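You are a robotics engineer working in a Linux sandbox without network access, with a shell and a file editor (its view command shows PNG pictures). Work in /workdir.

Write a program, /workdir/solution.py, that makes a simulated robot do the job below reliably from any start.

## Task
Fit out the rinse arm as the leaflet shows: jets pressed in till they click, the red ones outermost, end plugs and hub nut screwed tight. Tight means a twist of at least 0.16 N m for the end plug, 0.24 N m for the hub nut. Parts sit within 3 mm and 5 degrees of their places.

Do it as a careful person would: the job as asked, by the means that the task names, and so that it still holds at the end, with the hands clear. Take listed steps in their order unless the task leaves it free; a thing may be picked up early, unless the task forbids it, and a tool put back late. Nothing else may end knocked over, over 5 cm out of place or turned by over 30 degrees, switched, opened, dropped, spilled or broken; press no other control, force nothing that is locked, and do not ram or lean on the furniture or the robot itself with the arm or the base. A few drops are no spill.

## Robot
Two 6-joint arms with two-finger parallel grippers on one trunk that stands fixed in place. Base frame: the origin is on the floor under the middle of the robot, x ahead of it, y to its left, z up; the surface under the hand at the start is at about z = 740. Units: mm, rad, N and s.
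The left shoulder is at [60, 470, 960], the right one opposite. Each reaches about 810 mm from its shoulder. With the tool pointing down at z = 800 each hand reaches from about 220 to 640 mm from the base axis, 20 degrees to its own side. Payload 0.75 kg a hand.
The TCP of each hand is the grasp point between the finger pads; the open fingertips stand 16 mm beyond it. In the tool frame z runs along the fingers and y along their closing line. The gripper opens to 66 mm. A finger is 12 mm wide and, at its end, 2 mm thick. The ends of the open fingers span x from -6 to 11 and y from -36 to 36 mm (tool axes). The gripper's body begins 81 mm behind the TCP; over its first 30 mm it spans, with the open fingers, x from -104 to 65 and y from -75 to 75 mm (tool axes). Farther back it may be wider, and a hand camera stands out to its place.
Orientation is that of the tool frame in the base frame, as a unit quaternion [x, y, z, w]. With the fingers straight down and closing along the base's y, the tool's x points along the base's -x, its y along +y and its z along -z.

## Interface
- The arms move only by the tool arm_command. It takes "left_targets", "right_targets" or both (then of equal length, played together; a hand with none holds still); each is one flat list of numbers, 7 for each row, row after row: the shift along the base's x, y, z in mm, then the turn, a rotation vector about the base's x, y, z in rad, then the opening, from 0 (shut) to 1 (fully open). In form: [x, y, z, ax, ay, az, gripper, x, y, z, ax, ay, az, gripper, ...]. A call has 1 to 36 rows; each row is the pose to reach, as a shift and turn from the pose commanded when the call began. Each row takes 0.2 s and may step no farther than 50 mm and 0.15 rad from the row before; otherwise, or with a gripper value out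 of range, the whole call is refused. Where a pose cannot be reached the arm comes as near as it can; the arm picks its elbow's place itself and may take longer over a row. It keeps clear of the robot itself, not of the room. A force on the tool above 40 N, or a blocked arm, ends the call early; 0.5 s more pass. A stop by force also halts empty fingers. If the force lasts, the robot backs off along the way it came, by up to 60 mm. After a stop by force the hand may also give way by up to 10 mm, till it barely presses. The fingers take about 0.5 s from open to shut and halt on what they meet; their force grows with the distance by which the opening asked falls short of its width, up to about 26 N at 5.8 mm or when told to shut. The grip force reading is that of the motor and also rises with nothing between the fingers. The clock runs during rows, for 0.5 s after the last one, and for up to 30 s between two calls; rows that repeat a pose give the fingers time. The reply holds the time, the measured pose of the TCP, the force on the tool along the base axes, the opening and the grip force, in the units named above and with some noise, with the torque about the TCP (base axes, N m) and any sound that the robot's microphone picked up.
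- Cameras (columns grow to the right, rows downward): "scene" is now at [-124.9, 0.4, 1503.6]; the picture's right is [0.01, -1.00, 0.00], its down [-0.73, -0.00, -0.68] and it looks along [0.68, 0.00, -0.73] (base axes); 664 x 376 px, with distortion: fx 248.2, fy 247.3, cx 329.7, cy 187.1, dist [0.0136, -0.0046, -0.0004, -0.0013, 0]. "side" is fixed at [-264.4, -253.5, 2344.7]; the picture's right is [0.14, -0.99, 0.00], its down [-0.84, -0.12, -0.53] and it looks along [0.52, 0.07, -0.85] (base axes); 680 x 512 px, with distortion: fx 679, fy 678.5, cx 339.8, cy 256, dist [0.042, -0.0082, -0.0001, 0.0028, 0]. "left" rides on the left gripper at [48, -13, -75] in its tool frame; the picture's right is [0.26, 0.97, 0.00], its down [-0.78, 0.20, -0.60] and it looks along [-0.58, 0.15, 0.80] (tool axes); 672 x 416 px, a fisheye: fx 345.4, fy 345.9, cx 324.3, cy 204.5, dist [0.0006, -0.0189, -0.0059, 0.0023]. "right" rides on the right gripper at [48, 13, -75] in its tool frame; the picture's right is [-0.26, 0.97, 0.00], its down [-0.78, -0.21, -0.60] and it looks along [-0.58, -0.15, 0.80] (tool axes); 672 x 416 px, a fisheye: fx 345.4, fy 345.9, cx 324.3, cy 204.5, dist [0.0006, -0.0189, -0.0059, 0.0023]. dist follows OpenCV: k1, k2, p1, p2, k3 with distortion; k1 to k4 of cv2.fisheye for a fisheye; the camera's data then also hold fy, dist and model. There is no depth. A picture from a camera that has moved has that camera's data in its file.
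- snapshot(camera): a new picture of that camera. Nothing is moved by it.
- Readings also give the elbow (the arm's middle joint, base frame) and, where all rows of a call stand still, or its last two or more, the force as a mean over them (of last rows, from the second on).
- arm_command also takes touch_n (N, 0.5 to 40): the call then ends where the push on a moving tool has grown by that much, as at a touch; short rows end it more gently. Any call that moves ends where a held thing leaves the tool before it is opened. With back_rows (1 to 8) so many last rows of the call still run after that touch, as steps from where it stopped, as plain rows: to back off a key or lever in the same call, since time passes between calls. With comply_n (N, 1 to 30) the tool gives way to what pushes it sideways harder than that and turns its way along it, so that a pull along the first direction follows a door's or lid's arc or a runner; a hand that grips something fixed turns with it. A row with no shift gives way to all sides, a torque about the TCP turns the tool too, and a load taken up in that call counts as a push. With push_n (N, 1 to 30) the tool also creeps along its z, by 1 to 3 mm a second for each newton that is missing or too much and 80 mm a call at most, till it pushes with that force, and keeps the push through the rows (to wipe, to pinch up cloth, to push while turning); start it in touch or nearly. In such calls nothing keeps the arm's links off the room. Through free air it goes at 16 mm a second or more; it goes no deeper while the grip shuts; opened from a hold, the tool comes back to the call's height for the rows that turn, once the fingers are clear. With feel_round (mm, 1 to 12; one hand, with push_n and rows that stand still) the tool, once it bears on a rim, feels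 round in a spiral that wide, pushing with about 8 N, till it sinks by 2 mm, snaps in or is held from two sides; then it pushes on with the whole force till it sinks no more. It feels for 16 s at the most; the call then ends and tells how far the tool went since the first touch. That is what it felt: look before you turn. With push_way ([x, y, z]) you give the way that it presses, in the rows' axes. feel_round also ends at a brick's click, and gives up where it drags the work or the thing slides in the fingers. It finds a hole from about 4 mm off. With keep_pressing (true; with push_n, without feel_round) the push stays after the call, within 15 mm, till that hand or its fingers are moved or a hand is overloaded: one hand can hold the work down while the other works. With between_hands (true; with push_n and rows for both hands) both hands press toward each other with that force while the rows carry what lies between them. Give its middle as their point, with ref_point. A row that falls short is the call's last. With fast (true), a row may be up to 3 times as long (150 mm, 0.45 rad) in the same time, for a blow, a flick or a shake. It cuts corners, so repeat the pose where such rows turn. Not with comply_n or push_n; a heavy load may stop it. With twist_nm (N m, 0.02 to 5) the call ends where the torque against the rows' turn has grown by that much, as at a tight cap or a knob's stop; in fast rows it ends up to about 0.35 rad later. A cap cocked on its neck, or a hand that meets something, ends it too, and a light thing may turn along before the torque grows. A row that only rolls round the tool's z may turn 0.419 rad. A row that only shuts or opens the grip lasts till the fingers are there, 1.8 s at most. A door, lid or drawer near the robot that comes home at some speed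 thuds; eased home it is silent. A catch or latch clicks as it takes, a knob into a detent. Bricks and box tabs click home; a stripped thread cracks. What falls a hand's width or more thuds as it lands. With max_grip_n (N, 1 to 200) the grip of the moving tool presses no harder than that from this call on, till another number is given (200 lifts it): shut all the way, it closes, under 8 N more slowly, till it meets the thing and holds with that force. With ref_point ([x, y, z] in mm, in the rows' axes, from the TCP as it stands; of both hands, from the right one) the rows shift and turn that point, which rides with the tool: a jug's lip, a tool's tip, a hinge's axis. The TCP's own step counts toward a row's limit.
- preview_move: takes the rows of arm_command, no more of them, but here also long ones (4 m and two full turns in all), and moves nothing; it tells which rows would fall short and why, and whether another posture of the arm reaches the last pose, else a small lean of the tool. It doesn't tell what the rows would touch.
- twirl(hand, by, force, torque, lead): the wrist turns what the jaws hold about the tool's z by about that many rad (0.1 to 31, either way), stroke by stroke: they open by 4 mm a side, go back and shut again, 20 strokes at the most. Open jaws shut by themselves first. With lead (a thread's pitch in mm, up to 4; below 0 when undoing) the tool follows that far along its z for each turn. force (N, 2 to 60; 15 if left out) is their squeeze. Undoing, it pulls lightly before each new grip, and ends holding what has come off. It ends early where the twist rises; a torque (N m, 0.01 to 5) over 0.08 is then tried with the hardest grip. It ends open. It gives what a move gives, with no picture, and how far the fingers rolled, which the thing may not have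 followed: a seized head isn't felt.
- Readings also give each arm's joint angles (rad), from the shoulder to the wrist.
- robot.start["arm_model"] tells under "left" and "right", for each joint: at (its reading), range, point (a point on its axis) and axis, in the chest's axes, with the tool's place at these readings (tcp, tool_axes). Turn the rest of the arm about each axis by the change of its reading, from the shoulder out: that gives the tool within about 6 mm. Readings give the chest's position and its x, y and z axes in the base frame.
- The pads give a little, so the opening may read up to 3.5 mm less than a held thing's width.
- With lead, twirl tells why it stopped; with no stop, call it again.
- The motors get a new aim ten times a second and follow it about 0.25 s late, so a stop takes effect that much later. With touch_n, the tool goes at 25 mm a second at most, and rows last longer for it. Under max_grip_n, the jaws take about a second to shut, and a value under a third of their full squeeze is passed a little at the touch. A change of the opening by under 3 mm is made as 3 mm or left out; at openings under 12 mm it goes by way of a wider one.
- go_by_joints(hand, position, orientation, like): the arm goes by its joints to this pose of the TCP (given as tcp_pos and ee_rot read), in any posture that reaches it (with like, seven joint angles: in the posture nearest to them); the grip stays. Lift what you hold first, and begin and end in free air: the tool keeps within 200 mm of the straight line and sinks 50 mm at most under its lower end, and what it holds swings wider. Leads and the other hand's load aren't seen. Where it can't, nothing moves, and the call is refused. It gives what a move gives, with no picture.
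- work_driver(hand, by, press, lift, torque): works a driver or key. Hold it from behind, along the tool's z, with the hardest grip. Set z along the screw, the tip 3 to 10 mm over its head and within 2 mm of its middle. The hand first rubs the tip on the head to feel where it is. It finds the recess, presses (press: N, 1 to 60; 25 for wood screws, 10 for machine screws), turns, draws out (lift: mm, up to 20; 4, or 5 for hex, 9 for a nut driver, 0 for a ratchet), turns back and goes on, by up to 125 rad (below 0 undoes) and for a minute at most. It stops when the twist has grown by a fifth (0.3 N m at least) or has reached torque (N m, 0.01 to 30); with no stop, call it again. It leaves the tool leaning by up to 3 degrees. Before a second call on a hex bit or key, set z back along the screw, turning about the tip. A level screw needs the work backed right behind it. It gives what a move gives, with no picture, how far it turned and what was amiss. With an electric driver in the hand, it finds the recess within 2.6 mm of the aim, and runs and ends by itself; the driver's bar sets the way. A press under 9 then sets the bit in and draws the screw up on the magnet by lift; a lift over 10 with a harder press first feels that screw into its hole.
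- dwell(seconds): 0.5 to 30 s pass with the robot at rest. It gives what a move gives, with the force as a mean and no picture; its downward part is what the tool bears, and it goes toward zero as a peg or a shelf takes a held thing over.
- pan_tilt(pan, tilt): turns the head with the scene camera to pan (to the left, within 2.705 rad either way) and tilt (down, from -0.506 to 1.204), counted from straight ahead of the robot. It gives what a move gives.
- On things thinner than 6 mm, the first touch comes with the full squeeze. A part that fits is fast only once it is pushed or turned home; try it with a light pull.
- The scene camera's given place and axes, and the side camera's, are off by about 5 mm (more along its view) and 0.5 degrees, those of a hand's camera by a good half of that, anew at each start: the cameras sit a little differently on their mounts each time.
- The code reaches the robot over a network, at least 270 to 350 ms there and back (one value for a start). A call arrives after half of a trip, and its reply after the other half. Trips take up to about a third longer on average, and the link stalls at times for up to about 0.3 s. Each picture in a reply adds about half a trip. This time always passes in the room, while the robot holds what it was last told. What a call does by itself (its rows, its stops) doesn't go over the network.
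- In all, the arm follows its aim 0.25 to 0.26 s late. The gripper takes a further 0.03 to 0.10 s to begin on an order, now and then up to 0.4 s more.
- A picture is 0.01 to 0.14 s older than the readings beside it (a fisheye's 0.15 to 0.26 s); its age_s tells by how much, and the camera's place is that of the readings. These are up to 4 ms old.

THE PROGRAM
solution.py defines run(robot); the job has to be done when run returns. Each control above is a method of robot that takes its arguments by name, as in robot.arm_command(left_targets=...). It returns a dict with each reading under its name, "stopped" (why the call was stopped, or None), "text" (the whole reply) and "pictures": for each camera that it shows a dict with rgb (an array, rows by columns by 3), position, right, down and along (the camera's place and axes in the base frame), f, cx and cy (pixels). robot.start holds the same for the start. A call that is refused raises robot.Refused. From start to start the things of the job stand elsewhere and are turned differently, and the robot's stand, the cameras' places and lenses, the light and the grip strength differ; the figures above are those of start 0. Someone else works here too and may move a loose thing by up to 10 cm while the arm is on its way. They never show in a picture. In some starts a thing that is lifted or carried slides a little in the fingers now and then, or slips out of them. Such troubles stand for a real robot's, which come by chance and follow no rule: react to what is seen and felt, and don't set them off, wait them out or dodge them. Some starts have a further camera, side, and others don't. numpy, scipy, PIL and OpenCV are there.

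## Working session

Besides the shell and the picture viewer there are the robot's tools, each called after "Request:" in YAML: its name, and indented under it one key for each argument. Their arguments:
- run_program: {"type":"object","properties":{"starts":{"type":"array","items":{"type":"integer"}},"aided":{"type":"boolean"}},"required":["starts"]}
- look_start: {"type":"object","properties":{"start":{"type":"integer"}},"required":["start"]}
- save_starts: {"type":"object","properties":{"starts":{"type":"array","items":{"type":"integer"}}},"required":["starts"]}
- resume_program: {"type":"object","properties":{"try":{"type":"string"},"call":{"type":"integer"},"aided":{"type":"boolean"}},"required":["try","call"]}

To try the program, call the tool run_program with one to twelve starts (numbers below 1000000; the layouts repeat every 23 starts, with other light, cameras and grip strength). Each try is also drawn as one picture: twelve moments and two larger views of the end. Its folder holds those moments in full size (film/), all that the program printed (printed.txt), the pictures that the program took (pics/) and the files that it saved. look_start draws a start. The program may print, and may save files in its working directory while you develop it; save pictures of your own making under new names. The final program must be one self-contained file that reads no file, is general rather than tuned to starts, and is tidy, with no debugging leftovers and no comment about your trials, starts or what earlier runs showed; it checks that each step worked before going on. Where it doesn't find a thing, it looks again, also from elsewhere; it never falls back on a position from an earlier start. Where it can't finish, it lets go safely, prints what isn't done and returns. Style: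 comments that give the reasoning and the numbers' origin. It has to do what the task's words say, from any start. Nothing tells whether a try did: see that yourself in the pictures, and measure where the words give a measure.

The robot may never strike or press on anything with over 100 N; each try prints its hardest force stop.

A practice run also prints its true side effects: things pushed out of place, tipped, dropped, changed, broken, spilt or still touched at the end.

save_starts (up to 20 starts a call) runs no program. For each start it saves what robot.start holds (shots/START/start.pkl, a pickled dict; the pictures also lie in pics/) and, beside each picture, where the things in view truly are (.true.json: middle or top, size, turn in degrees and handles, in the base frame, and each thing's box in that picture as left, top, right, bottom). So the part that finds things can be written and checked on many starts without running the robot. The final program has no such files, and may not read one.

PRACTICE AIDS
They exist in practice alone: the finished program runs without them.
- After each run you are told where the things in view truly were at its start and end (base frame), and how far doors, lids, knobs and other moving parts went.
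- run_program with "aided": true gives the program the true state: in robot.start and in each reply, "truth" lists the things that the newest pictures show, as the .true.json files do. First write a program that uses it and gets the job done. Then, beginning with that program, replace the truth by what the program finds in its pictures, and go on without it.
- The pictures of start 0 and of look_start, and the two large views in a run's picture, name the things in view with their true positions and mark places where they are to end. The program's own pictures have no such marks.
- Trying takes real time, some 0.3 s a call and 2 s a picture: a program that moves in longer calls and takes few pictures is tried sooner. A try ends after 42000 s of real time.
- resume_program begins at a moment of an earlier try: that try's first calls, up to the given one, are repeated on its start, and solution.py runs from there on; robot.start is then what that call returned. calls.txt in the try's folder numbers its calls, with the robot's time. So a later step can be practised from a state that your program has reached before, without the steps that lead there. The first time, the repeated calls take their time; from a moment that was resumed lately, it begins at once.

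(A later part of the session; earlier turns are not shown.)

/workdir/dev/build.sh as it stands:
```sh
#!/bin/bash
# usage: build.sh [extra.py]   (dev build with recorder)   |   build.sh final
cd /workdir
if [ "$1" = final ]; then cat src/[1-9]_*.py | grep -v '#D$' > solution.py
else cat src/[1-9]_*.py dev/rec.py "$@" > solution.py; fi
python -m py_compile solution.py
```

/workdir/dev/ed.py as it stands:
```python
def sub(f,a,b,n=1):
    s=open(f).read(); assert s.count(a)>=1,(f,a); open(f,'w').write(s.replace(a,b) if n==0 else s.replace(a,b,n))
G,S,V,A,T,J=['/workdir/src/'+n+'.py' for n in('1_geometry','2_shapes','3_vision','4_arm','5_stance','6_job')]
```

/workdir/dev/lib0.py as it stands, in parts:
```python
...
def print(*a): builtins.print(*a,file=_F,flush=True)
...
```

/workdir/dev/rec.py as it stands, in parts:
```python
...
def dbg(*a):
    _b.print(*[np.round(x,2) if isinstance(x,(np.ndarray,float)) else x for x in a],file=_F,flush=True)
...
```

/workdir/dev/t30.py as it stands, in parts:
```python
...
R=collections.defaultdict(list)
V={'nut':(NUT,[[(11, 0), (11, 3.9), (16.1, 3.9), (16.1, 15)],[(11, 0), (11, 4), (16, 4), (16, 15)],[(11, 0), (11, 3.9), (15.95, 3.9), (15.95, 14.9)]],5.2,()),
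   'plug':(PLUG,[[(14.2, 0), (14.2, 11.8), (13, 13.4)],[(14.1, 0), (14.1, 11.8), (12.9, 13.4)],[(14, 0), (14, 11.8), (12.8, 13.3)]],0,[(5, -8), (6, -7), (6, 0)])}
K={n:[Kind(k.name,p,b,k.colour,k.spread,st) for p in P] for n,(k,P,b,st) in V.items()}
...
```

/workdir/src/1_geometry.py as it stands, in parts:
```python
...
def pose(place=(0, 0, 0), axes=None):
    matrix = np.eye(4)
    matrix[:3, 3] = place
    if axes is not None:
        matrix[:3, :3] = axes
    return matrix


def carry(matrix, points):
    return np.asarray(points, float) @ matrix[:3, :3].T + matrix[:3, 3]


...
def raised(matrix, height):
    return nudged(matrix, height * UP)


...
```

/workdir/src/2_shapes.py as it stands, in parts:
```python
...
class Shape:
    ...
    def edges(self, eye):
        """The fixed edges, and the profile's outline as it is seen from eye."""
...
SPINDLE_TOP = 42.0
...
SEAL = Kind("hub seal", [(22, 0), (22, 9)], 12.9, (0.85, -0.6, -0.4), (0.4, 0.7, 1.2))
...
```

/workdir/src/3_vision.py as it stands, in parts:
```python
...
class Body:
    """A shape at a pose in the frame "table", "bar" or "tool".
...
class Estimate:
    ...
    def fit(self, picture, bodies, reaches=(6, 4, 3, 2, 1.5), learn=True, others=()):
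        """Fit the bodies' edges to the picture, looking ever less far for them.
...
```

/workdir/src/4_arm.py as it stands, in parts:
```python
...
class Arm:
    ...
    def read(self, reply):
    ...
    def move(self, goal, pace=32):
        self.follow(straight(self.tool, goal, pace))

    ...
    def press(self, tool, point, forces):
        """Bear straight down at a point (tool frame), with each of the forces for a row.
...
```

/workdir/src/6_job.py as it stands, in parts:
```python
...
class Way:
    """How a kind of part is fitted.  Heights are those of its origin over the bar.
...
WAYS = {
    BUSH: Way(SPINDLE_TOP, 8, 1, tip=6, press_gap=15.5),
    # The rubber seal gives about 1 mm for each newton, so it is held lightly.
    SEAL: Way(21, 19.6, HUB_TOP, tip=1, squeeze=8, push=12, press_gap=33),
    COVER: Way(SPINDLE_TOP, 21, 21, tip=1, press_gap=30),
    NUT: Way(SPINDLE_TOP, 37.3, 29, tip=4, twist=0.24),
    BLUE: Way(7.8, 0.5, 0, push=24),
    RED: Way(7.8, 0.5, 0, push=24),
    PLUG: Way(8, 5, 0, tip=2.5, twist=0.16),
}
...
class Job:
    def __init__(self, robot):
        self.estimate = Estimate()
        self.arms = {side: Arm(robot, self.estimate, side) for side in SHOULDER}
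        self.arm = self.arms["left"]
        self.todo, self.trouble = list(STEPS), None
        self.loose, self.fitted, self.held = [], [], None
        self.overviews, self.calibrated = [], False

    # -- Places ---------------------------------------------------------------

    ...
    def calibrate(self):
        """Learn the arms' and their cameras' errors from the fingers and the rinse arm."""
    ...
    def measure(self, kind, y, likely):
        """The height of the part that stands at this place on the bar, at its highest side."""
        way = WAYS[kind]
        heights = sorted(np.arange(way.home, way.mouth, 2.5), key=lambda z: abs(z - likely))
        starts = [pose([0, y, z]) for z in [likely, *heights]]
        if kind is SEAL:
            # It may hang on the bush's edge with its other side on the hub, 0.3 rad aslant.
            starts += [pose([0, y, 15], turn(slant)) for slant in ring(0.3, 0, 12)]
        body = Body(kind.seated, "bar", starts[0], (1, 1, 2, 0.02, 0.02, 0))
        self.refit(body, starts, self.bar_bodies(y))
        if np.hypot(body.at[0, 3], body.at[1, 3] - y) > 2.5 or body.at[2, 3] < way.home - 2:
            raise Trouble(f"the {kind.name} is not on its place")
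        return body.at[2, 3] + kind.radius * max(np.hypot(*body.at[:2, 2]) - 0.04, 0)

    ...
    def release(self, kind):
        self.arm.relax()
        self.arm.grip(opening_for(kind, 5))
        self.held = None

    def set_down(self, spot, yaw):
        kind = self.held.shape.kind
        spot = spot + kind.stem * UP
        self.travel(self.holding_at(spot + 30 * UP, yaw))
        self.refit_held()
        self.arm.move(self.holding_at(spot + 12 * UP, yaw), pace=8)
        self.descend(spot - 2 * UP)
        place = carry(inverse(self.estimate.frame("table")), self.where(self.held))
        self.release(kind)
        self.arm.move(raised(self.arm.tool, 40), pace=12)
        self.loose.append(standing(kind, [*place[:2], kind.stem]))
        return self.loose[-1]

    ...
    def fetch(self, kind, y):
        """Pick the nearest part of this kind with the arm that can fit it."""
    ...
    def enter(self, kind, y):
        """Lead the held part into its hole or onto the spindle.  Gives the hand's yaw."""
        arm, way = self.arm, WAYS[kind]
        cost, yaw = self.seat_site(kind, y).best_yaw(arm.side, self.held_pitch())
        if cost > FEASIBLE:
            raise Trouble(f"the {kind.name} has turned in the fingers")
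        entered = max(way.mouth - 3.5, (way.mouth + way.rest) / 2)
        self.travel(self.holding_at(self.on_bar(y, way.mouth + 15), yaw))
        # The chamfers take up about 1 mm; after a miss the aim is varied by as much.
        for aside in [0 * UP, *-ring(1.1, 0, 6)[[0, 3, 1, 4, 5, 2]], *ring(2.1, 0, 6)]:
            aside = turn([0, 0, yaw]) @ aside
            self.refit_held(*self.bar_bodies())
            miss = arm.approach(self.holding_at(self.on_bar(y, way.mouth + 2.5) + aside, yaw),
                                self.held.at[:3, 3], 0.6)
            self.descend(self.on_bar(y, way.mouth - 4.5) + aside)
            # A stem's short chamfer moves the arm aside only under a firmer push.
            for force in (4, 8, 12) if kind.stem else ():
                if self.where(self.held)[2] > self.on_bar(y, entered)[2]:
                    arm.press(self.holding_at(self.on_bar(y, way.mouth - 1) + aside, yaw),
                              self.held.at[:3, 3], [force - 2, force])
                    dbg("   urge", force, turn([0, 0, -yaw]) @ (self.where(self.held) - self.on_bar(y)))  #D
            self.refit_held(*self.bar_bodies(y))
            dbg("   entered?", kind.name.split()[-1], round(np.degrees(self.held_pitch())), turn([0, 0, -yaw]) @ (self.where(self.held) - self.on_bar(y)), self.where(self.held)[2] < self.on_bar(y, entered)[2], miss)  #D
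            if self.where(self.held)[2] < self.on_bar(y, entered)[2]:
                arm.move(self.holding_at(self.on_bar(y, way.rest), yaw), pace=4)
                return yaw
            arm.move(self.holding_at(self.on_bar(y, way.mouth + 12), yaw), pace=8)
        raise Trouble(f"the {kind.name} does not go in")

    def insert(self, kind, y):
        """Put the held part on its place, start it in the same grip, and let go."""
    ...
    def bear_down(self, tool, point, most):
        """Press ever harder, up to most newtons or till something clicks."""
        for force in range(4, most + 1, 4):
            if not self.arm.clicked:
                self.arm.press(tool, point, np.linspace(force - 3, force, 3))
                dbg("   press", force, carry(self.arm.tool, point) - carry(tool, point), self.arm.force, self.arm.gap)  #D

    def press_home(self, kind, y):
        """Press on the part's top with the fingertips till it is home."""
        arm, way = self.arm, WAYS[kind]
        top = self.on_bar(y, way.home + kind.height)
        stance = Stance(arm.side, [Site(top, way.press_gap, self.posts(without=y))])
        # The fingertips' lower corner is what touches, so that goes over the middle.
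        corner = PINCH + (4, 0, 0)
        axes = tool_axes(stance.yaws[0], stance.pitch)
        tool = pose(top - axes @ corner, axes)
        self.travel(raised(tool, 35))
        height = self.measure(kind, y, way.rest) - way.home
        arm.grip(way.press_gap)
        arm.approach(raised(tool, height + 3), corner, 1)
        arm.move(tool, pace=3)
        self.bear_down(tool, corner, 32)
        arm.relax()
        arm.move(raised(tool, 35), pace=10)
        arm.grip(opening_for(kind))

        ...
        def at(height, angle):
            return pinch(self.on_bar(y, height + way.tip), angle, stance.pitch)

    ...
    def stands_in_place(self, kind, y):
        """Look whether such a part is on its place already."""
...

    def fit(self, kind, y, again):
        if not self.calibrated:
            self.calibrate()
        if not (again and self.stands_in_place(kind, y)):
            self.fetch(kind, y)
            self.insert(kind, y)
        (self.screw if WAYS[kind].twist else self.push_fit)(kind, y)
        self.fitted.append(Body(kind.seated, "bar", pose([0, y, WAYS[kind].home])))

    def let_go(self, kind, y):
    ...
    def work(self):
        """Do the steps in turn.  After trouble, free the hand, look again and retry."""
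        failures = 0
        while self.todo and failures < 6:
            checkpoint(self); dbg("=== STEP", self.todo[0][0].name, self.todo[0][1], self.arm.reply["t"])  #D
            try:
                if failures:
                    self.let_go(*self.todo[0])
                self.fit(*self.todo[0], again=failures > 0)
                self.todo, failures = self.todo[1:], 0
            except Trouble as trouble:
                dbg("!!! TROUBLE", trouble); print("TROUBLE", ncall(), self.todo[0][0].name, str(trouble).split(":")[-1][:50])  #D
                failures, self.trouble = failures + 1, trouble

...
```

```bash
cd /workdir/dev; cat > e23.py <<'E'
from ed import *
sub(S,'[(11, 0), (11, 3.9), (16.1, 3.9), (16.1, 15)]','[(11, 0), (11, 4), (16, 4), (16, 15)]')
sub(S,'[(14.2, 0), (14.2, 11.8), (13, 13.4)]','[(14.1, 0), (14.1, 11.8), (12.9, 13.4)]')
sub(J,'Way(SPINDLE_TOP, 37.3, 29,','Way(SPINDLE_TOP, 37.6, 29.2,')
sub(J,'Way(8, 5, 0, tip=2.5','Way(8.3, 5.2, 0.4, tip=2.3')
sub(J,'''            # A stem's short chamfer moves the arm aside only under a firmer push.
            for force in (4, 8, 12) if kind.stem else ():''','''            # A short chamfer moves the arm aside only under a firmer push.
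            for force in () if kind is SEAL else (4, 8, 12) if kind.stem else (4, 8):''')
sub(J,'''        if np.hypot(body.at[0, 3], body.at[1, 3] - y) > 2.5 or body.at[2, 3] < way.home - 2:
''','''        # The bare hub alone bears out up to half of a part's edges.
        if (body.support < 0.62 or np.hypot(body.at[0, 3], body.at[1, 3] - y) > 2.5
                or body.at[2, 3] < way.home - 2):
''')
sub(J,'''        """Press ever harder, up to most newtons or till something clicks."""
        for force in range(4, most + 1, 4):
            if not self.arm.clicked:
                self.arm.press(tool, point, np.linspace(force - 3, force, 3))
                dbg("   press", force, carry(self.arm.tool, point) - carry(tool, point), self.arm.force, self.arm.gap)  #D
''','''        """Press ever harder, up to most newtons, a click or the robot's own stop at 40 N."""
        with suppress(Trouble):
            for force in range(4, most + 1, 4):
                if not self.arm.clicked:
                    self.arm.press(tool, point, np.linspace(force - 3, force, 3))
                    dbg("   press", force, carry(self.arm.tool, point) - carry(tool, point), self.arm.force, self.arm.gap)  #D
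''')
sub(J,'''        self.overviews, self.calibrated = [], False
''','''        self.overviews, self.calibrated = [], False
        self.delivered = False  # whether this step's part may be on its place
''')
sub(J,'''        self.release(kind)
        self.arm.move(raised(self.arm.tool, 40), pace=12)
''','''        self.release(kind)
        self.delivered = False
        self.arm.move(raised(self.arm.tool, 40), pace=12)
''')
sub(J,'''    def fit(self, kind, y, again):
        if not self.calibrated:
            self.calibrate()
        if not (again and self.stands_in_place(kind, y)):
            self.fetch(kind, y)
            self.insert(kind, y)
        (self.screw if WAYS[kind].twist else self.push_fit)(kind, y)
        self.fitted.append(Body(kind.seated, "bar", pose([0, y, WAYS[kind].home])))
''','''    def fit(self, kind, y):
        if not self.calibrated:
            self.calibrate()
        if not (self.delivered and self.stands_in_place(kind, y)):
            self.fetch(kind, y)
            self.delivered = True
            self.insert(kind, y)
        (self.screw if WAYS[kind].twist else self.push_fit)(kind, y)
        self.fitted.append(Body(kind.seated, "bar", pose([0, y, WAYS[kind].home])))
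        self.delivered = False
''')
sub(J,'self.fit(*self.todo[0], again=failures > 0)','self.fit(*self.todo[0])')
E
python e23.py; cd ..; dev/build.sh; grep -h -A9 "STEP bearing" runs/036_start12[4-9]/log.txt >/dev/null; for d in runs/036_start1{19,24,25,26,27,28}; do awk '/STEP hub seal/{exit} /press/{printf "%s ", $0}' $d/log.txt | python -c "
import sys,re
print([(int(f),float(z)) for f,z in re.findall(r'press (\d+) \[ *\S+ +\S+ +(\S+?) *\]',sys.stdin.read())])"; done
```

```text
[(4, 4.65), (8, 2.19), (12, 0.69), (16, 0.67), (4, 0.14), (8, 0.09), (12, -0.24), (16, -0.28), (20, -0.2), (24, -0.27), (28, -0.25), (32, -0.34)]
[(4, 3.68), (8, 2.14), (12, 0.99), (16, -0.11), (20, -0.12), (24, -0.12), (28, -0.1), (32, -0.1)]
[(4, 3.71), (8, 0.81), (12, 0.41), (16, 0.32), (20, 0.14), (24, -0.13), (28, -0.23), (32, -0.37)]
[(4, 4.09), (8, 3.9), (12, 2.11), (16, 1.68), (20, 0.71), (24, 0.54), (28, 0.42), (32, 0.25)]
[(4, 3.74), (8, 3.48), (12, 1.98), (16, 1.27), (20, 0.6), (24, 0.5), (28, 0.47), (32, 0.36)]
[(4, 4.9), (8, 3.07), (12, 1.92), (16, 1.32), (20, 0.66), (24, -0.33), (28, -0.87), (32, -0.7)]
```

```bash
cd /workdir; grep -B7 -A3 "TROUBLE stopped" runs/036_start119/log.txt | cut -c1-120; python - <<'E'
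import glob,re,numpy as np
R={}
for d in glob.glob('/workdir/runs/03[56]_*'):
    for f,v in re.findall(r'press (\d+) \[.*?\] \[(.*?)\]',open(d+'/log.txt').read()):
        v=np.array(v.split(),float);R.setdefault(int(f),[]).append((v[2],np.linalg.norm(v)))
for f in sorted(R): a=np.array(R[f]);print(f,len(a),np.percentile(a[:,0],[0,50,100]).round(),np.percentile(a[:,1],[50,100]).round())
E
```

```text
   entered? bush 22 [ 0.9   0.29 38.31] True [-0.22 -0.1  -2.7 ]
95 bar [0.4 0.3 7.7] lean[1.9 0.7]  sup 0.90/328 0.90/1237 moved [ 0.41  0.32 -0.33]
   press 4 [0.69 0.81 4.65] [ 1.4  1.7 10.6] 15.6
   press 8 [0.01 0.58 2.19] [ 0.9  1.3 13.6] 15.6
   press 12 [-0.52  0.09  0.69] [-3.  -1.3 16. ] 15.6
   press 16 [-0.61  0.06  0.67] [-4.2 -2.2 19.1] 15.6
   >> 105 stopped in row 5 (right hand): the force on the tool passed its limit at 40 N (the readings are from after the
!!! TROUBLE stopped in row 5 (right hand): the force on the tool passed its limit at 40 N (the readings are from after t
CHECKPOINT 105
=== STEP bearing bush 0 219.7
112 bar [-0.3 -0.5  1.1] lean[0.2 0. ]  sup 0.95/305 0.88/1288 moved [-0.3  -0.45 -6.93]
4 178 [ 5. 10. 14.] [11. 19.]
8 177 [ 9. 13. 17.] [14. 21.]
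12 155 [12. 16. 20.] [17. 25.]
16 96 [15. 19. 24.] [20. 31.]
20 64 [18. 22. 28.] [23. 35.]
24 47 [20. 26. 36.] [27. 38.]
28 41 [26. 30. 36.] [30. 36.]
32 41 [29. 33. 39.] [34. 39.]
```

```bash
cd /workdir/dev; cat > e24.py <<'E'
from ed import *
s=open(J).read();a=s.index('        """Press ever harder');b=s.index('    def press_home(')
s=s[:a]+'''        """Press ever harder, up to most newtons or till something clicks."""
        for force in range(4, most + 1, 4):
            if self.arm.clicked:
                return
            try:
                self.arm.press(tool, point, np.linspace(force - 3, force, 3))
                dbg("   press", force, carry(self.arm.tool, point) - carry(tool, point), self.arm.force, self.arm.gap)  #D
            except Trouble:
                # With the joints' friction, 28 N may read as the 40 N at which the robot stops.
                if force >= 28:
                    return
                raise

'''+s[b:];open(J,'w').write(s)
E
python e24.py; cd ..; dev/build.sh
```

```text
(no output)
```

Request:
run_program:
  starts: [133,134,135,136,137,200,201,202,203,204,205,206]

```text
start 133: the program ran to its end; ended at 2050 s after 1078 calls; force stops 0; side effects: none; picture: runs/037_start133/film.png
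truly, at the start (base frame, mm): bearing bush middle [467.0, 178.0, 750.0], turned -92.0 degrees; hub seal middle [529.0, 148.0, 744.0], turned -61.0 degrees; hub cover middle [713.0, -467.0, 744.0], turned -64.0 degrees; red drive jet middle [373.0, -41.0, 760.0], turned -91.0 degrees; blue fan jet middle [373.0, 4.0, 760.0], turned -91.0 degrees; blue fan jet middle [372.0, -86.0, 760.0], turned -91.0 degrees; blue fan jet middle [408.0, -263.0, 760.0], turned -56.0 degrees; blue fan jet middle [383.0, -225.0, 760.0], turned -56.0 degrees; red drive jet middle [433.0, -300.0, 760.0], turned -56.0 degrees; end plug middle [374.0, 59.0, 759.0], turned -91.0 degrees; end plug middle [464.0, -345.0, 759.0], turned -56.0 degrees; hub nut middle [583.0, -509.0, 747.0], turned -104.0 degrees; right jet rack middle [425.0, -287.0, 748.0], turned -56.0 degrees; left jet rack middle [373.0, -11.0, 748.0], turned -91.0 degrees; rinse arm middle [585.0, -150.0, 785.0], turned -90.0 degrees
truly, at the end (base frame, mm): bearing bush middle [585.0, -151.0, 785.0], turned -151.0 degrees; hub seal middle [584.0, -151.0, 789.0], turned -94.0 degrees; hub cover middle [585.0, -151.0, 799.0], turned -32.0 degrees; red drive jet middle [585.0, -16.0, 779.0], turned -92.0 degrees; blue fan jet middle [585.0, -56.0, 779.0], turned -155.0 degrees; blue fan jet middle [585.0, -96.0, 779.0], turned -119.0 degrees; blue fan jet middle [585.0, -246.0, 779.0], turned -21.0 degrees; blue fan jet middle [585.0, -206.0, 779.0], turned -10.0 degrees; red drive jet middle [585.0, -286.0, 779.0], turned -18.0 degrees; end plug middle [586.0, 36.0, 777.0], turned 0.0 degrees; end plug middle [585.0, -338.0, 777.0], turned 36.0 degrees; hub nut middle [585.0, -151.0, 810.0], turned -2.0 degrees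; right jet rack middle [425.0, -287.0, 748.0], turned -56.0 degrees
The rinse arm is fitted out.

start 134: the program ran to its end; ended at 2082 s after 1122 calls; force stops 0; side effects: none; picture: runs/037_start134/film.png
truly, at the start (base frame, mm): bearing bush middle [562.0, 122.0, 750.0], turned -63.0 degrees; hub seal middle [682.0, 177.0, 744.0], turned -80.0 degrees; hub cover middle [634.0, -455.0, 744.0], turned -78.0 degrees; red drive jet middle [458.0, 33.0, 760.0], turned -73.0 degrees; blue fan jet middle [444.0, 76.0, 760.0], turned -73.0 degrees; blue fan jet middle [471.0, -10.0, 760.0], turned -73.0 degrees; blue fan jet middle [467.0, -209.0, 760.0], turned -114.0 degrees; blue fan jet middle [485.0, -168.0, 760.0], turned -114.0 degrees; red drive jet middle [449.0, -250.0, 760.0], turned -114.0 degrees; end plug middle [428.0, 128.0, 759.0], turned -73.0 degrees; end plug middle [426.0, -300.0, 759.0], turned -114.0 degrees; hub nut middle [481.0, -382.0, 747.0], turned -81.0 degrees; left jet rack middle [449.0, 62.0, 748.0], turned -73.0 degrees; right jet rack middle [455.0, -236.0, 748.0], turned -114.0 degrees
truly, at the end (base frame, mm): bearing bush middle [585.0, -151.0, 785.0], turned -136.0 degrees; hub seal middle [584.0, -151.0, 788.0], turned -176.0 degrees; hub cover middle [585.0, -151.0, 799.0], turned -46.0 degrees; red drive jet middle [585.0, -15.0, 779.0], turned -81.0 degrees; blue fan jet middle [585.0, -55.0, 779.0], turned -145.0 degrees; blue fan jet middle [585.0, -95.0, 779.0], turned -164.0 degrees; blue fan jet middle [585.0, -205.0, 779.0], turned -132.0 degrees; blue fan jet middle [585.0, -245.0, 779.0], turned -145.0 degrees; red drive jet middle [585.0, -285.0, 779.0], turned -85.0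 degrees; end plug middle [585.0, 37.0, 777.0], turned -63.0 degrees; end plug middle [585.0, -337.0, 777.0], turned -31.0 degrees; hub nut middle [585.0, -150.0, 810.0], turned -76.0 degrees; right jet rack middle [455.0, -238.0, 748.0], turned -115.0 degrees
TROUBLE 31 bearing bush the bearing bush is not where it was thought to be
The rinse arm is fitted out.

start 135: the program ran to its end; ended at 2146 s after 1103 calls; force stops 0; side effects: none; picture: runs/037_start135/film.png
truly, at the start (base frame, mm): bearing bush middle [495.0, 172.0, 750.0], turned -85.0 degrees; hub seal middle [575.0, 213.0, 744.0], turned -61.0 degrees; hub cover middle [717.0, -384.0, 744.0], turned -82.0 degrees; red drive jet middle [466.0, -128.0, 760.0], turned -92.0 degrees; blue fan jet middle [468.0, -83.0, 760.0], turned -92.0 degrees; blue fan jet middle [464.0, -173.0, 760.0], turned -92.0 degrees; blue fan jet middle [351.0, -205.0, 760.0], turned -88.0 degrees; blue fan jet middle [349.0, -160.0, 760.0], turned -88.0 degrees; red drive jet middle [352.0, -250.0, 760.0], turned -88.0 degrees; end plug middle [470.0, -28.0, 759.0], turned -92.0 degrees; end plug middle [354.0, -305.0, 759.0], turned -88.0 degrees; hub nut middle [681.0, -469.0, 747.0], turned -62.0 degrees; right jet rack middle [352.0, -235.0, 748.0], turned -88.0 degrees; left jet rack middle [467.0, -98.0, 748.0], turned -92.0 degrees; rinse arm middle [585.0, -150.0, 785.0], turned -90.0 degrees
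truly, at the end (base frame, mm): bearing bush middle [585.0, -150.0, 785.0], turned -109.0 degrees; hub seal middle [584.0, -150.0, 789.0], turned -138.0 degrees; hub cover middle [586.0, -150.0, 799.0], turned -59.0 degrees; red drive jet middle [585.0, -15.0, 779.0], turned -93.0 degrees; blue fan jet middle [585.0, -55.0, 779.0], turned -156.0 degrees; blue fan jet middle [585.0, -95.0, 779.0], turned 178.0 degrees; blue fan jet middle [585.0, -205.0, 779.0], turned -142.0 degrees; blue fan jet middle [585.0, -245.0, 779.0], turned -154.0 degrees; red drive jet middle [585.0, -285.0, 779.0], turned -133.0 degrees; end plug middle [584.0, 37.0, 777.0], turned -7.0 degrees; end plug middle [585.0, -337.0, 777.0], turned 7.0 degrees; hub nut middle [585.0, -150.0, 810.0], turned -2.0 degrees; right jet rack middle [354.0, -235.0, 748.0], turned -89.0 degrees
The rinse arm is fitted out.

start 136: the program ran to its end; ended at 2023 s after 1094 calls; force stops 0; side effects: none; picture: runs/037_start136/film.png
truly, at the start (base frame, mm): bearing bush middle [560.0, 200.0, 750.0], turned -100.0 degrees; hub seal middle [703.0, 186.0, 744.0], turned -59.0 degrees; hub cover middle [775.0, -385.0, 744.0], turned -66.0 degrees; red drive jet middle [473.0, -16.0, 760.0], turned -101.0 degrees; blue fan jet middle [481.0, 29.0, 760.0], turned -101.0 degrees; blue fan jet middle [464.0, -60.0, 760.0], turned -101.0 degrees; blue fan jet middle [384.0, -255.0, 760.0], turned -97.0 degrees; blue fan jet middle [389.0, -211.0, 760.0], turned -97.0 degrees; red drive jet middle [378.0, -300.0, 760.0], turned -97.0 degrees; end plug middle [491.0, 83.0, 759.0], turned -101.0 degrees; end plug middle [372.0, -355.0, 759.0], turned -97.0 degrees; hub nut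 middle [599.0, -432.0, 747.0], turned -77.0 degrees; right jet rack middle [380.0, -285.0, 748.0], turned -97.0 degrees; rinse arm middle [585.0, -150.0, 785.0], turned -90.0 degrees; left jet rack middle [478.0, 14.0, 748.0], turned -101.0 degrees; leaflet middle [777.0, -97.0, 873.0], turned -93.0 degrees
truly, at the end (base frame, mm): bearing bush middle [585.0, -151.0, 785.0], turned -165.0 degrees; hub seal middle [584.0, -151.0, 789.0], turned -165.0 degrees; hub cover middle [585.0, -150.0, 799.0], turned -72.0 degrees; red drive jet middle [586.0, -15.0, 779.0], turned -108.0 degrees; blue fan jet middle [585.0, -55.0, 779.0], turned -158.0 degrees; blue fan jet middle [585.0, -95.0, 779.0], turned -123.0 degrees; blue fan jet middle [585.0, -205.0, 779.0], turned -143.0 degrees; blue fan jet middle [585.0, -245.0, 779.0], turned -170.0 degrees; red drive jet middle [585.0, -285.0, 779.0], turned -140.0 degrees; end plug middle [586.0, 37.0, 777.0], turned -24.0 degrees; end plug middle [585.0, -337.0, 777.0], turned -102.0 degrees; hub nut middle [585.0, -150.0, 810.0], turned -48.0 degrees; right jet rack middle [381.0, -285.0, 748.0], turned -97.0 degrees
The rinse arm is fitted out.

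start 137: the program ran to its end; ended at 1978 s after 1059 calls; force stops 0; side effects: none; picture: runs/037_start137/film.png
truly, at the start (base frame, mm): bearing bush middle [447.0, 131.0, 750.0], turned -101.0 degrees; hub seal middle [546.0, 153.0, 744.0], turned -80.0 degrees; hub cover middle [624.0, -444.0, 744.0], turned -85.0 degrees; red drive jet middle [392.0, -54.0, 760.0], turned -115.0 degrees; blue fan jet middle [411.0, -14.0, 760.0], turned -115.0 degrees; blue fan jet middle [373.0, -95.0, 760.0], turned -115.0 degrees; blue fan jet middle [367.0, -216.0, 760.0], turned -85.0 degrees; blue fan jet middle [364.0, -171.0, 760.0], turned -85.0 degrees; red drive jet middle [371.0, -261.0, 760.0], turned -85.0 degrees; end plug middle [435.0, 36.0, 759.0], turned -115.0 degrees; end plug middle [376.0, -316.0, 759.0], turned -85.0 degrees; hub nut middle [515.0, -432.0, 747.0], turned -80.0 degrees; right jet rack middle [370.0, -246.0, 748.0], turned -85.0 degrees; left jet rack middle [405.0, -27.0, 748.0], turned -115.0 degrees; rinse arm middle [585.0, -150.0, 785.0], turned -90.0 degrees
truly, at the end (base frame, mm): bearing bush middle [585.0, -150.0, 785.0], turned -150.0 degrees; hub seal middle [584.0, -151.0, 789.0], turned -163.0 degrees; hub cover middle [584.0, -150.0, 799.0], turned -74.0 degrees; red drive jet middle [585.0, -15.0, 779.0], turned -117.0 degrees; blue fan jet middle [585.0, -55.0, 779.0], turned 173.0 degrees; blue fan jet middle [585.0, -95.0, 779.0], turned -149.0 degrees; blue fan jet middle [585.0, -205.0, 779.0], turned -129.0 degrees; blue fan jet middle [585.0, -245.0, 779.0], turned -53.0 degrees; red drive jet middle [585.0, -285.0, 779.0], turned -146.0 degrees; end plug middle [585.0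, 37.0, 777.0], turned -28.0 degrees; end plug middle [584.0, -337.0, 777.0], turned 10.0 degrees; hub nut middle [585.0, -150.0, 810.0], turned 27.0 degrees; right jet rack middle [370.0, -247.0, 748.0], turned -85.0 degrees
The rinse arm is fitted out.

start 200: the program ran to its end; ended at 1925 s after 962 calls; force stops 1, the hardest at 40 N; side effects: none; picture: runs/037_start200/film.png
truly, at the start (base frame, mm): bearing bush middle [445.0, 85.0, 750.0], turned -84.0 degrees; hub seal middle [535.0, 146.0, 744.0], turned -84.0 degrees; hub cover middle [729.0, -485.0, 744.0], turned -91.0 degrees; red drive jet middle [370.0, -92.0, 760.0], turned -63.0 degrees; blue fan jet middle [350.0, -52.0, 760.0], turned -63.0 degrees; blue fan jet middle [391.0, -133.0, 760.0], turned -63.0 degrees; blue fan jet middle [389.0, -258.0, 760.0], turned -106.0 degrees; blue fan jet middle [402.0, -215.0, 760.0], turned -106.0 degrees; red drive jet middle [377.0, -302.0, 760.0], turned -106.0 degrees; end plug middle [325.0, -3.0, 759.0], turned -63.0 degrees; end plug middle [362.0, -355.0, 759.0], turned -106.0 degrees; hub nut middle [469.0, -436.0, 747.0], turned -108.0 degrees; left jet rack middle [357.0, -66.0, 748.0], turned -63.0 degrees; right jet rack middle [381.0, -287.0, 748.0], turned -106.0 degrees; rinse arm middle [585.0, -150.0, 785.0], turned -90.0 degrees
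truly, at the end (base frame, mm): bearing bush middle [584.0, -150.0, 785.0], turned -126.0 degrees; hub seal middle [583.0, -150.0, 789.0], turned -121.0 degrees; hub cover middle [584.0, -150.0, 799.0], turned -78.0 degrees; red drive jet middle [585.0, -15.0, 779.0], turned -65.0 degrees; blue fan jet middle [585.0, -55.0, 779.0], turned -71.0 degrees; blue fan jet middle [585.0, -95.0, 779.0], turned -162.0 degrees; blue fan jet middle [585.0, -205.0, 779.0], turned -144.0 degrees; blue fan jet middle [585.0, -245.0, 779.0], turned -88.0 degrees; red drive jet middle [585.0, -285.0, 779.0], turned -37.0 degrees; end plug middle [416.0, 5.0, 752.0], turned 2.0 degrees; end plug middle [585.0, -337.0, 777.0], turned -8.0 degrees; hub nut middle [585.0, -150.0, 810.0], turned -9.0 degrees; right jet rack middle [381.0, -286.0, 748.0], turned -106.0 degrees
TROUBLE 84 hub seal the hub seal is not where it was thought to be
TROUBLE 906 end plug  the force on the tool passed its limit at 40 N (t
TROUBLE 926 end plug the end plug is not where it was thought to be
TROUBLE 934 end plug the end plug is not where it was thought to be
TROUBLE 942 end plug the end plug is not where it was thought to be
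TROUBLE 950 end plug the end plug is not where it was thought to be
TROUBLE 958 end plug the end plug is not where it was thought to be
Stopped because the end plug is not where it was thought to be.
Not fitted: end plug

start 201: the program ran to its end; ended at 2204 s after 1163 calls; force stops 0; side effects: none; picture: runs/037_start201/film.png
truly, at the start (base frame, mm): bearing bush middle [466.0, 152.0, 750.0], turned -81.0 degrees; hub seal middle [585.0, 176.0, 744.0], turned -120.0 degrees; hub cover middle [675.0, -441.0, 744.0], turned -103.0 degrees; red drive jet middle [448.0, -75.0, 760.0], turned -81.0 degrees; blue fan jet middle [441.0, -30.0, 760.0], turned -81.0 degrees; blue fan jet middle [456.0, -119.0, 760.0], turned -81.0 degrees; blue fan jet middle [340.0, -198.0, 760.0], turned -93.0 degrees; blue fan jet middle [342.0, -153.0, 760.0], turned -93.0 degrees; red drive jet middle [337.0, -243.0, 760.0], turned -93.0 degrees; end plug middle [432.0, 24.0, 759.0], turned -81.0 degrees; end plug middle [334.0, -298.0, 759.0], turned -93.0 degrees; hub nut middle [555.0, -489.0, 747.0], turned -70.0 degrees; right jet rack middle [338.0, -228.0, 748.0], turned -93.0 degrees; left jet rack middle [443.0, -45.0, 748.0], turned -81.0 degrees; rinse arm middle [585.0, -150.0, 785.0], turned -90.0 degrees
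truly, at the end (base frame, mm): hub cover middle [584.0, -150.0, 799.0], turned -72.0 degrees; red drive jet middle [585.0, -15.0, 779.0], turned -84.0 degrees; blue fan jet middle [585.0, -55.0, 779.0], turned -154.0 degrees; blue fan jet middle [585.0, -95.0, 779.0], turned -172.0 degrees; end plug middle [585.0, 37.0, 777.0], turned 2.0 degrees; end plug middle [585.0, -337.0, 777.0], turned -4.0 degrees; hub nut middle [585.0, -150.0, 810.0], turned 37.0 degrees; right jet rack middle [338.0, -228.0, 748.0], turned -93.0 degrees
The rinse arm is fitted out.

start 202: the program ran to its end; ended at 2113 s after 1133 calls; force stops 1, the hardest at 40 N; side effects: none; picture: runs/037_start202/film.png
truly, at the start (base frame, mm): bearing bush middle [467.0, 178.0, 750.0], turned -92.0 degrees; hub seal middle [529.0, 148.0, 744.0], turned -61.0 degrees; hub cover middle [713.0, -467.0, 744.0], turned -64.0 degrees; red drive jet middle [373.0, -41.0, 760.0], turned -91.0 degrees; blue fan jet middle [373.0, 4.0, 760.0], turned -91.0 degrees; blue fan jet middle [372.0, -86.0, 760.0], turned -91.0 degrees; blue fan jet middle [408.0, -262.0, 760.0], turned -56.0 degrees; blue fan jet middle [383.0, -225.0, 760.0], turned -56.0 degrees; red drive jet middle [433.0, -300.0, 760.0], turned -56.0 degrees; end plug middle [374.0, 59.0, 759.0], turned -91.0 degrees; end plug middle [464.0, -345.0, 759.0], turned -56.0 degrees; hub nut middle [583.0, -509.0, 747.0], turned -104.0 degrees; left jet rack middle [373.0, -11.0, 748.0], turned -91.0 degrees; right jet rack middle [425.0, -287.0, 748.0], turned -56.0 degrees; rinse arm middle [585.0, -150.0, 785.0], turned -90.0 degrees
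truly, at the end (base frame, mm): hub seal middle [584.0, -150.0, 789.0], turned -92.0 degrees; hub cover middle [584.0, -149.0, 799.0], turned -32.0 degrees; red drive jet middle [584.0, -15.0, 779.0], turned -97.0 degrees; blue fan jet middle [584.0, -55.0, 779.0], turned -168.0 degrees; blue fan jet middle [584.0, -95.0, 779.0], turned 165.0 degrees; blue fan jet middle [584.0, -205.0, 779.0], turned 4.0 degrees; blue fan jet middle [584.0, -245.0, 779.0], turned -31.0 degrees; red drive jet middle [585.0, -285.0, 779.0], turned -16.0 degrees; end plug middle [584.0, 37.0, 777.0], turned -28.0 degrees; end plug middle [585.0, -337.0, 777.0], turned 37.0 degrees; hub nut middle [584.0, -150.0, 810.0], turned -2.0 degrees; right jet rack middle [424.0, -285.0, 748.0], turned -56.0 degrees
TROUBLE 948 end plug  the force on the tool passed its limit at 40 N (t
The rinse arm is fitted out.

start 203: the program ran to its end; ended at 2010 s after 1066 calls; force stops 0; side effects: none; picture: runs/037_start203/film.png
truly, at the start (base frame, mm): bearing bush middle [562.0, 122.0, 750.0], turned -63.0 degrees; hub seal middle [682.0, 177.0, 744.0], turned -80.0 degrees; hub cover middle [634.0, -455.0, 744.0], turned -78.0 degrees; red drive jet middle [458.0, 33.0, 760.0], turned -73.0 degrees; blue fan jet middle [444.0, 76.0, 760.0], turned -73.0 degrees; blue fan jet middle [471.0, -10.0, 760.0], turned -73.0 degrees; blue fan jet middle [467.0, -209.0, 760.0], turned -114.0 degrees; blue fan jet middle [485.0, -168.0, 760.0], turned -114.0 degrees; red drive jet middle [449.0, -250.0, 760.0], turned -114.0 degrees; end plug middle [428.0, 128.0, 759.0], turned -73.0 degrees; end plug middle [426.0, -300.0, 759.0], turned -114.0 degrees; hub nut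 middle [481.0, -382.0, 747.0], turned -81.0 degrees; left jet rack middle [449.0, 62.0, 748.0], turned -73.0 degrees; right jet rack middle [455.0, -236.0, 748.0], turned -114.0 degrees; rinse arm middle [585.0, -150.0, 785.0], turned -90.0 degrees
truly, at the end (base frame, mm): bearing bush middle [585.0, -151.0, 785.0], turned -100.0 degrees; hub seal middle [584.0, -151.0, 788.0], turned -173.0 degrees; hub cover middle [585.0, -150.0, 799.0], turned -49.0 degrees; red drive jet middle [585.0, -16.0, 779.0], turned -86.0 degrees; blue fan jet middle [585.0, -56.0, 779.0], turned -144.0 degrees; blue fan jet middle [585.0, -96.0, 779.0], turned -108.0 degrees; blue fan jet middle [585.0, -206.0, 779.0], turned -133.0 degrees; blue fan jet middle [585.0, -246.0, 779.0], turned -146.0 degrees; red drive jet middle [585.0, -286.0, 779.0], turned -85.0 degrees; end plug middle [585.0, 36.0, 778.0], turned 149.0 degrees; end plug middle [585.0, -338.0, 777.0], turned -26.0 degrees; hub nut middle [585.0, -151.0, 810.0], turned 13.0 degrees; right jet rack middle [455.0, -236.0, 748.0], turned -114.0 degrees
TROUBLE 31 bearing bush the bearing bush is not where it was thought to be
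The rinse arm is fitted out.

start 204: the program ran to its end; ended at 2049 s after 1078 calls; force stops 0; side effects: none; picture: runs/037_start204/film.png
truly, at the start (base frame, mm): bearing bush middle [495.0, 172.0, 750.0], turned -85.0 degrees; hub seal middle [575.0, 212.0, 744.0], turned -61.0 degrees; hub cover middle [717.0, -384.0, 744.0], turned -82.0 degrees; red drive jet middle [466.0, -128.0, 760.0], turned -92.0 degrees; blue fan jet middle [468.0, -83.0, 760.0], turned -92.0 degrees; blue fan jet middle [464.0, -173.0, 760.0], turned -92.0 degrees; blue fan jet middle [351.0, -206.0, 760.0], turned -88.0 degrees; blue fan jet middle [349.0, -161.0, 760.0], turned -88.0 degrees; red drive jet middle [352.0, -250.0, 760.0], turned -88.0 degrees; end plug middle [470.0, -28.0, 759.0], turned -92.0 degrees; end plug middle [354.0, -305.0, 759.0], turned -88.0 degrees; hub nut middle [681.0, -469.0, 747.0], turned -62.0 degrees; right jet rack middle [352.0, -236.0, 748.0], turned -88.0 degrees; left jet rack middle [467.0, -98.0, 748.0], turned -92.0 degrees; rinse arm middle [585.0, -150.0, 785.0], turned -90.0 degrees
truly, at the end (base frame, mm): bearing bush middle [585.0, -150.0, 785.0], turned -110.0 degrees; hub seal middle [584.0, -150.0, 789.0], turned -104.0 degrees; hub cover middle [585.0, -150.0, 799.0], turned -56.0 degrees; red drive jet middle [585.0, -15.0, 779.0], turned -92.0 degrees; blue fan jet middle [585.0, -55.0, 779.0], turned -157.0 degrees; blue fan jet middle [585.0, -95.0, 779.0], turned -122.0 degrees; blue fan jet middle [585.0, -205.0, 779.0], turned -141.0 degrees; blue fan jet middle [585.0, -245.0, 779.0], turned -156.0 degrees; red drive jet middle [585.0, -285.0, 779.0], turned -138.0 degrees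; end plug middle [586.0, 37.0, 777.0], turned -8.0 degrees; end plug middle [585.0, -337.0, 777.0], turned 8.0 degrees; hub nut middle [585.0, -150.0, 810.0], turned -2.0 degrees; right jet rack middle [353.0, -236.0, 748.0], turned -89.0 degrees
The rinse arm is fitted out.

start 205: the program ran to its end; ended at 1641 s after 770 calls; force stops 0; side effects: none; picture: runs/037_start205/film.png
truly, at the start (base frame, mm): bearing bush middle [560.0, 200.0, 750.0], turned -100.0 degrees; hub seal middle [703.0, 186.0, 744.0], turned -59.0 degrees; hub cover middle [775.0, -384.0, 744.0], turned -66.0 degrees; red drive jet middle [473.0, -15.0, 760.0], turned -100.0 degrees; blue fan jet middle [481.0, 29.0, 760.0], turned -100.0 degrees; blue fan jet middle [464.0, -60.0, 760.0], turned -100.0 degrees; blue fan jet middle [384.0, -255.0, 760.0], turned -97.0 degrees; blue fan jet middle [389.0, -211.0, 760.0], turned -97.0 degrees; red drive jet middle [379.0, -300.0, 760.0], turned -97.0 degrees; end plug middle [491.0, 83.0, 759.0], turned -100.0 degrees; end plug middle [372.0, -355.0, 759.0], turned -97.0 degrees; hub nut middle [600.0, -432.0, 747.0], turned -77.0 degrees; left jet rack middle [478.0, 14.0, 748.0], turned -100.0 degrees; right jet rack middle [380.0, -285.0, 748.0], turned -97.0 degrees; rinse arm middle [585.0, -150.0, 785.0], turned -90.0 degrees
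truly, at the end (base frame, mm): bearing bush middle [581.0, -151.0, 787.0], turned -165.0 degrees; hub seal middle [580.0, -151.0, 791.0], turned -153.0 degrees; hub cover middle [580.0, -151.0, 801.0], turned -76.0 degrees; red drive jet middle [473.0, -15.0, 760.0], turned -100.0 degrees; blue fan jet middle [481.0, 29.0, 760.0], turned -100.0 degrees; blue fan jet middle [464.0, -60.0, 760.0], turned -100.0 degrees; blue fan jet middle [384.0, -255.0, 760.0], turned -97.0 degrees; blue fan jet middle [389.0, -211.0, 760.0], turned -97.0 degrees; red drive jet middle [379.0, -300.0, 760.0], turned -97.0 degrees; end plug middle [491.0, 83.0, 759.0], turned -100.0 degrees; end plug middle [372.0, -355.0, 759.0], turned -97.0 degrees; hub nut middle [578.0, -150.0, 812.0], turned -54.0 degrees; right jet rack middle [380.0, -285.0, 748.0], turned -97.0 degrees
TROUBLE 540 hub nut  the held thing left the tool; the commanded pose 
TROUBLE 586 hub nut no hub nut is to be seen
TROUBLE 631 hub nut no hub nut is to be seen
TROUBLE 676 hub nut no hub nut is to be seen
TROUBLE 721 hub nut no hub nut is to be seen
TROUBLE 766 hub nut no hub nut is to be seen
Stopped because no hub nut is to be seen.
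Not fitted: hub nut, blue jet, blue jet, blue jet, blue jet, red jet, red jet, end plug, end plug

start 206: the program ran to its end; ended at 2097 s after 1077 calls; force stops 0; side effects: none; picture: runs/037_start206/film.png
truly, at the start (base frame, mm): bearing bush middle [447.0, 131.0, 750.0], turned -101.0 degrees; hub seal middle [546.0, 153.0, 744.0], turned -80.0 degrees; hub cover middle [624.0, -444.0, 744.0], turned -85.0 degrees; red drive jet middle [392.0, -54.0, 760.0], turned -115.0 degrees; blue fan jet middle [411.0, -14.0, 760.0], turned -115.0 degrees; blue fan jet middle [373.0, -95.0, 760.0], turned -115.0 degrees; blue fan jet middle [367.0, -216.0, 760.0], turned -85.0 degrees; blue fan jet middle [364.0, -171.0, 760.0], turned -85.0 degrees; red drive jet middle [371.0, -261.0, 760.0], turned -85.0 degrees; end plug middle [435.0, 36.0, 759.0], turned -115.0 degrees; end plug middle [376.0, -316.0, 759.0], turned -85.0 degrees; hub nut middle [515.0, -432.0, 747.0], turned -80.0 degrees; right jet rack middle [370.0, -246.0, 748.0], turned -85.0 degrees; rinse arm middle [585.0, -150.0, 785.0], turned -90.0 degrees; left jet rack middle [405.0, -27.0, 748.0], turned -115.0 degrees; leaflet middle [832.0, -244.0, 873.0], turned -102.0 degrees
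truly, at the end (base frame, mm): bearing bush middle [585.0, -151.0, 785.0], turned -151.0 degrees; hub seal middle [585.0, -152.0, 789.0], turned -163.0 degrees; hub cover middle [586.0, -151.0, 799.0], turned -72.0 degrees; red drive jet middle [585.0, -16.0, 779.0], turned -122.0 degrees; blue fan jet middle [585.0, -56.0, 779.0], turned 173.0 degrees; blue fan jet middle [585.0, -96.0, 779.0], turned -150.0 degrees; blue fan jet middle [585.0, -206.0, 779.0], turned -129.0 degrees; blue fan jet middle [585.0, -246.0, 779.0], turned -58.0 degrees; red drive jet middle [585.0, -286.0, 779.0], turned -147.0 degrees; end plug middle [586.0, 36.0, 777.0], turned -23.0 degrees; end plug middle [585.0, -338.0, 777.0], turned 9.0 degrees; hub nut middle [585.0, -151.0, 810.0], turned 21.0 degrees; right jet rack middle [371.0, -247.0, 748.0], turned -85.0 degrees
The rinse arm is fitted out.
```

```bash
cd /workdir; for s in 200 202; do echo == $s; awk '/STEP end plug 187/{c++} c>=1&&c<=2' runs/037_start$s/log.txt | cut -c1-170 | head -22; done
```

```text
== 200
=== STEP end plug 187 1720.3
stance left 1.57 42.0 [-95.93   5.48] [322.61  -2.46 754.28]
880 table [-258.5  147.5   16.2] lean[0. 0.]  sup 1.00/168 moved [0.53 1.1  0.18]
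882 table [-258.5  148.2   16.2] lean[0. 0.]  sup 1.00/269 moved [-0.    0.78  0.08]
   approach [-0.48 -0.73 -0.5 ]
886 table [-258.5  148.6   16.2] lean[0. 0.]  sup 0.93/321 moved [ 0.    0.4  -0.06]
   gap 26.4
891 held [ 9.   0.1 20.3] lean[-1.2  0.4]  sup 0.87/256 moved [-1.25  0.15  0.24]
893 held [ 9.5  0.1 19.5] lean[1. 0.]  sup 0.89/257 0.97/262 moved [ 0.44 -0.01 -0.84]
   urge 4 [ 0.53 -1.13  8.73]
   urge 8 [-5.38 -0.87  4.49]
903 held [ 4.7  0.2 21.6] lean[-21.2  -0.5]  sup 0.96/248 0.98/352 moved [-4.73  0.02  2.11]
   entered? plug 19 [-0.21 -0.75  6.11] True [-0.09  0.19  0.61]
   >> 906 stopped in row 8 (left hand): the force on the tool passed its limit at 40 N (the readings are from after the stop); the commanded pose is now the measured one
!!! TROUBLE stopped in row 8 (left hand): the force on the tool passed its limit at 40 N (the readings are from after the stop); the commanded pose is now the measured on
CHECKPOINT 906
=== STEP end plug 187 1791.4
910 held [ 6.5  0.3 22.1] lean[  7.  -11.2]  sup 0.81/268 moved [1.81 0.18 0.5 ]
921 survey left ['end p']
stance left 1.49 42.0 [-87.57   5.46] [412.93   8.85 746.38]
924 table [-167.2  156.     8. ] lean[0. 0.]  sup 0.57/220 moved [ 0.99 -1.35 -0.03]
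926 table [-166.9  156.3    8.2] lean[0. 0.]  sup 0.38/270 moved [0.34 0.38 0.26]
== 202
=== STEP end plug 187 1703.3
stance left 1.37 42.0 [-17.76   5.64] [370.55  61.44 754.6 ]
920 table [-214.1  208.5   16.4] lean[0. 0.]  sup 1.00/218 moved [-3.72  0.91  0.38]
922 table [-214.2  208.7   16.5] lean[0. 0.]  sup 0.97/248 moved [-0.09  0.21  0.1 ]
   approach [-0.21  0.58 -0.83]
927 table [-214.5  208.9   16.5] lean[0. 0.]  sup 0.94/289 moved [-0.3   0.21 -0.02]
   gap 26.4
932 held [10.7 -0.3 20.1] lean[0.4 0.6]  sup 0.89/242 moved [ 1.67 -0.25 -0.55]
934 held [10.8 -0.3 20. ] lean[0.1 0.1]  sup 0.88/242 0.98/298 moved [ 0.06 -0.03 -0.11]
   urge 4 [ 0.92 -0.92  8.59]
   urge 8 [-2.83 -1.21  6.43]
947 held [ 8.4 -0.  21.4] lean[-12.4  -0.3]  sup 0.92/248 0.97/384 moved [-2.38  0.26  1.38]
   entered? plug 28 [ 0.2  -0.64  7.23] False [ 0.62  0.6  -1.83]
   >> 948 stopped in row 13 (left hand): the force on the tool passed its limit at 40 N (the readings are from after the stop); the commanded pose is now the measured one
!!! TROUBLE stopped in row 13 (left hand): the force on the tool passed its limit at 40 N (the readings are from after the stop); the commanded pose is now the measured o
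CHECKPOINT 948
=== STEP end plug 187 1763.0
952 held [ 8.8 -0.1 20.8] lean[ 2.1 -4. ]  sup 0.87/252 moved [ 0.34 -0.06 -0.58]
967 survey left ['end p']
stance left 1.33 42.0 [-81.55   5.61] [451.53 -23.14 746.64]
970 table [-129.9  124.1    8.5] lean[0. 0.]  sup 0.89/217 moved [0.18 1.26 0.5 ]
972 table [-130.3  124.6    8.3] lean[0. 0.]  sup 0.91/256 moved [-0.33  0.49 -0.16]
```

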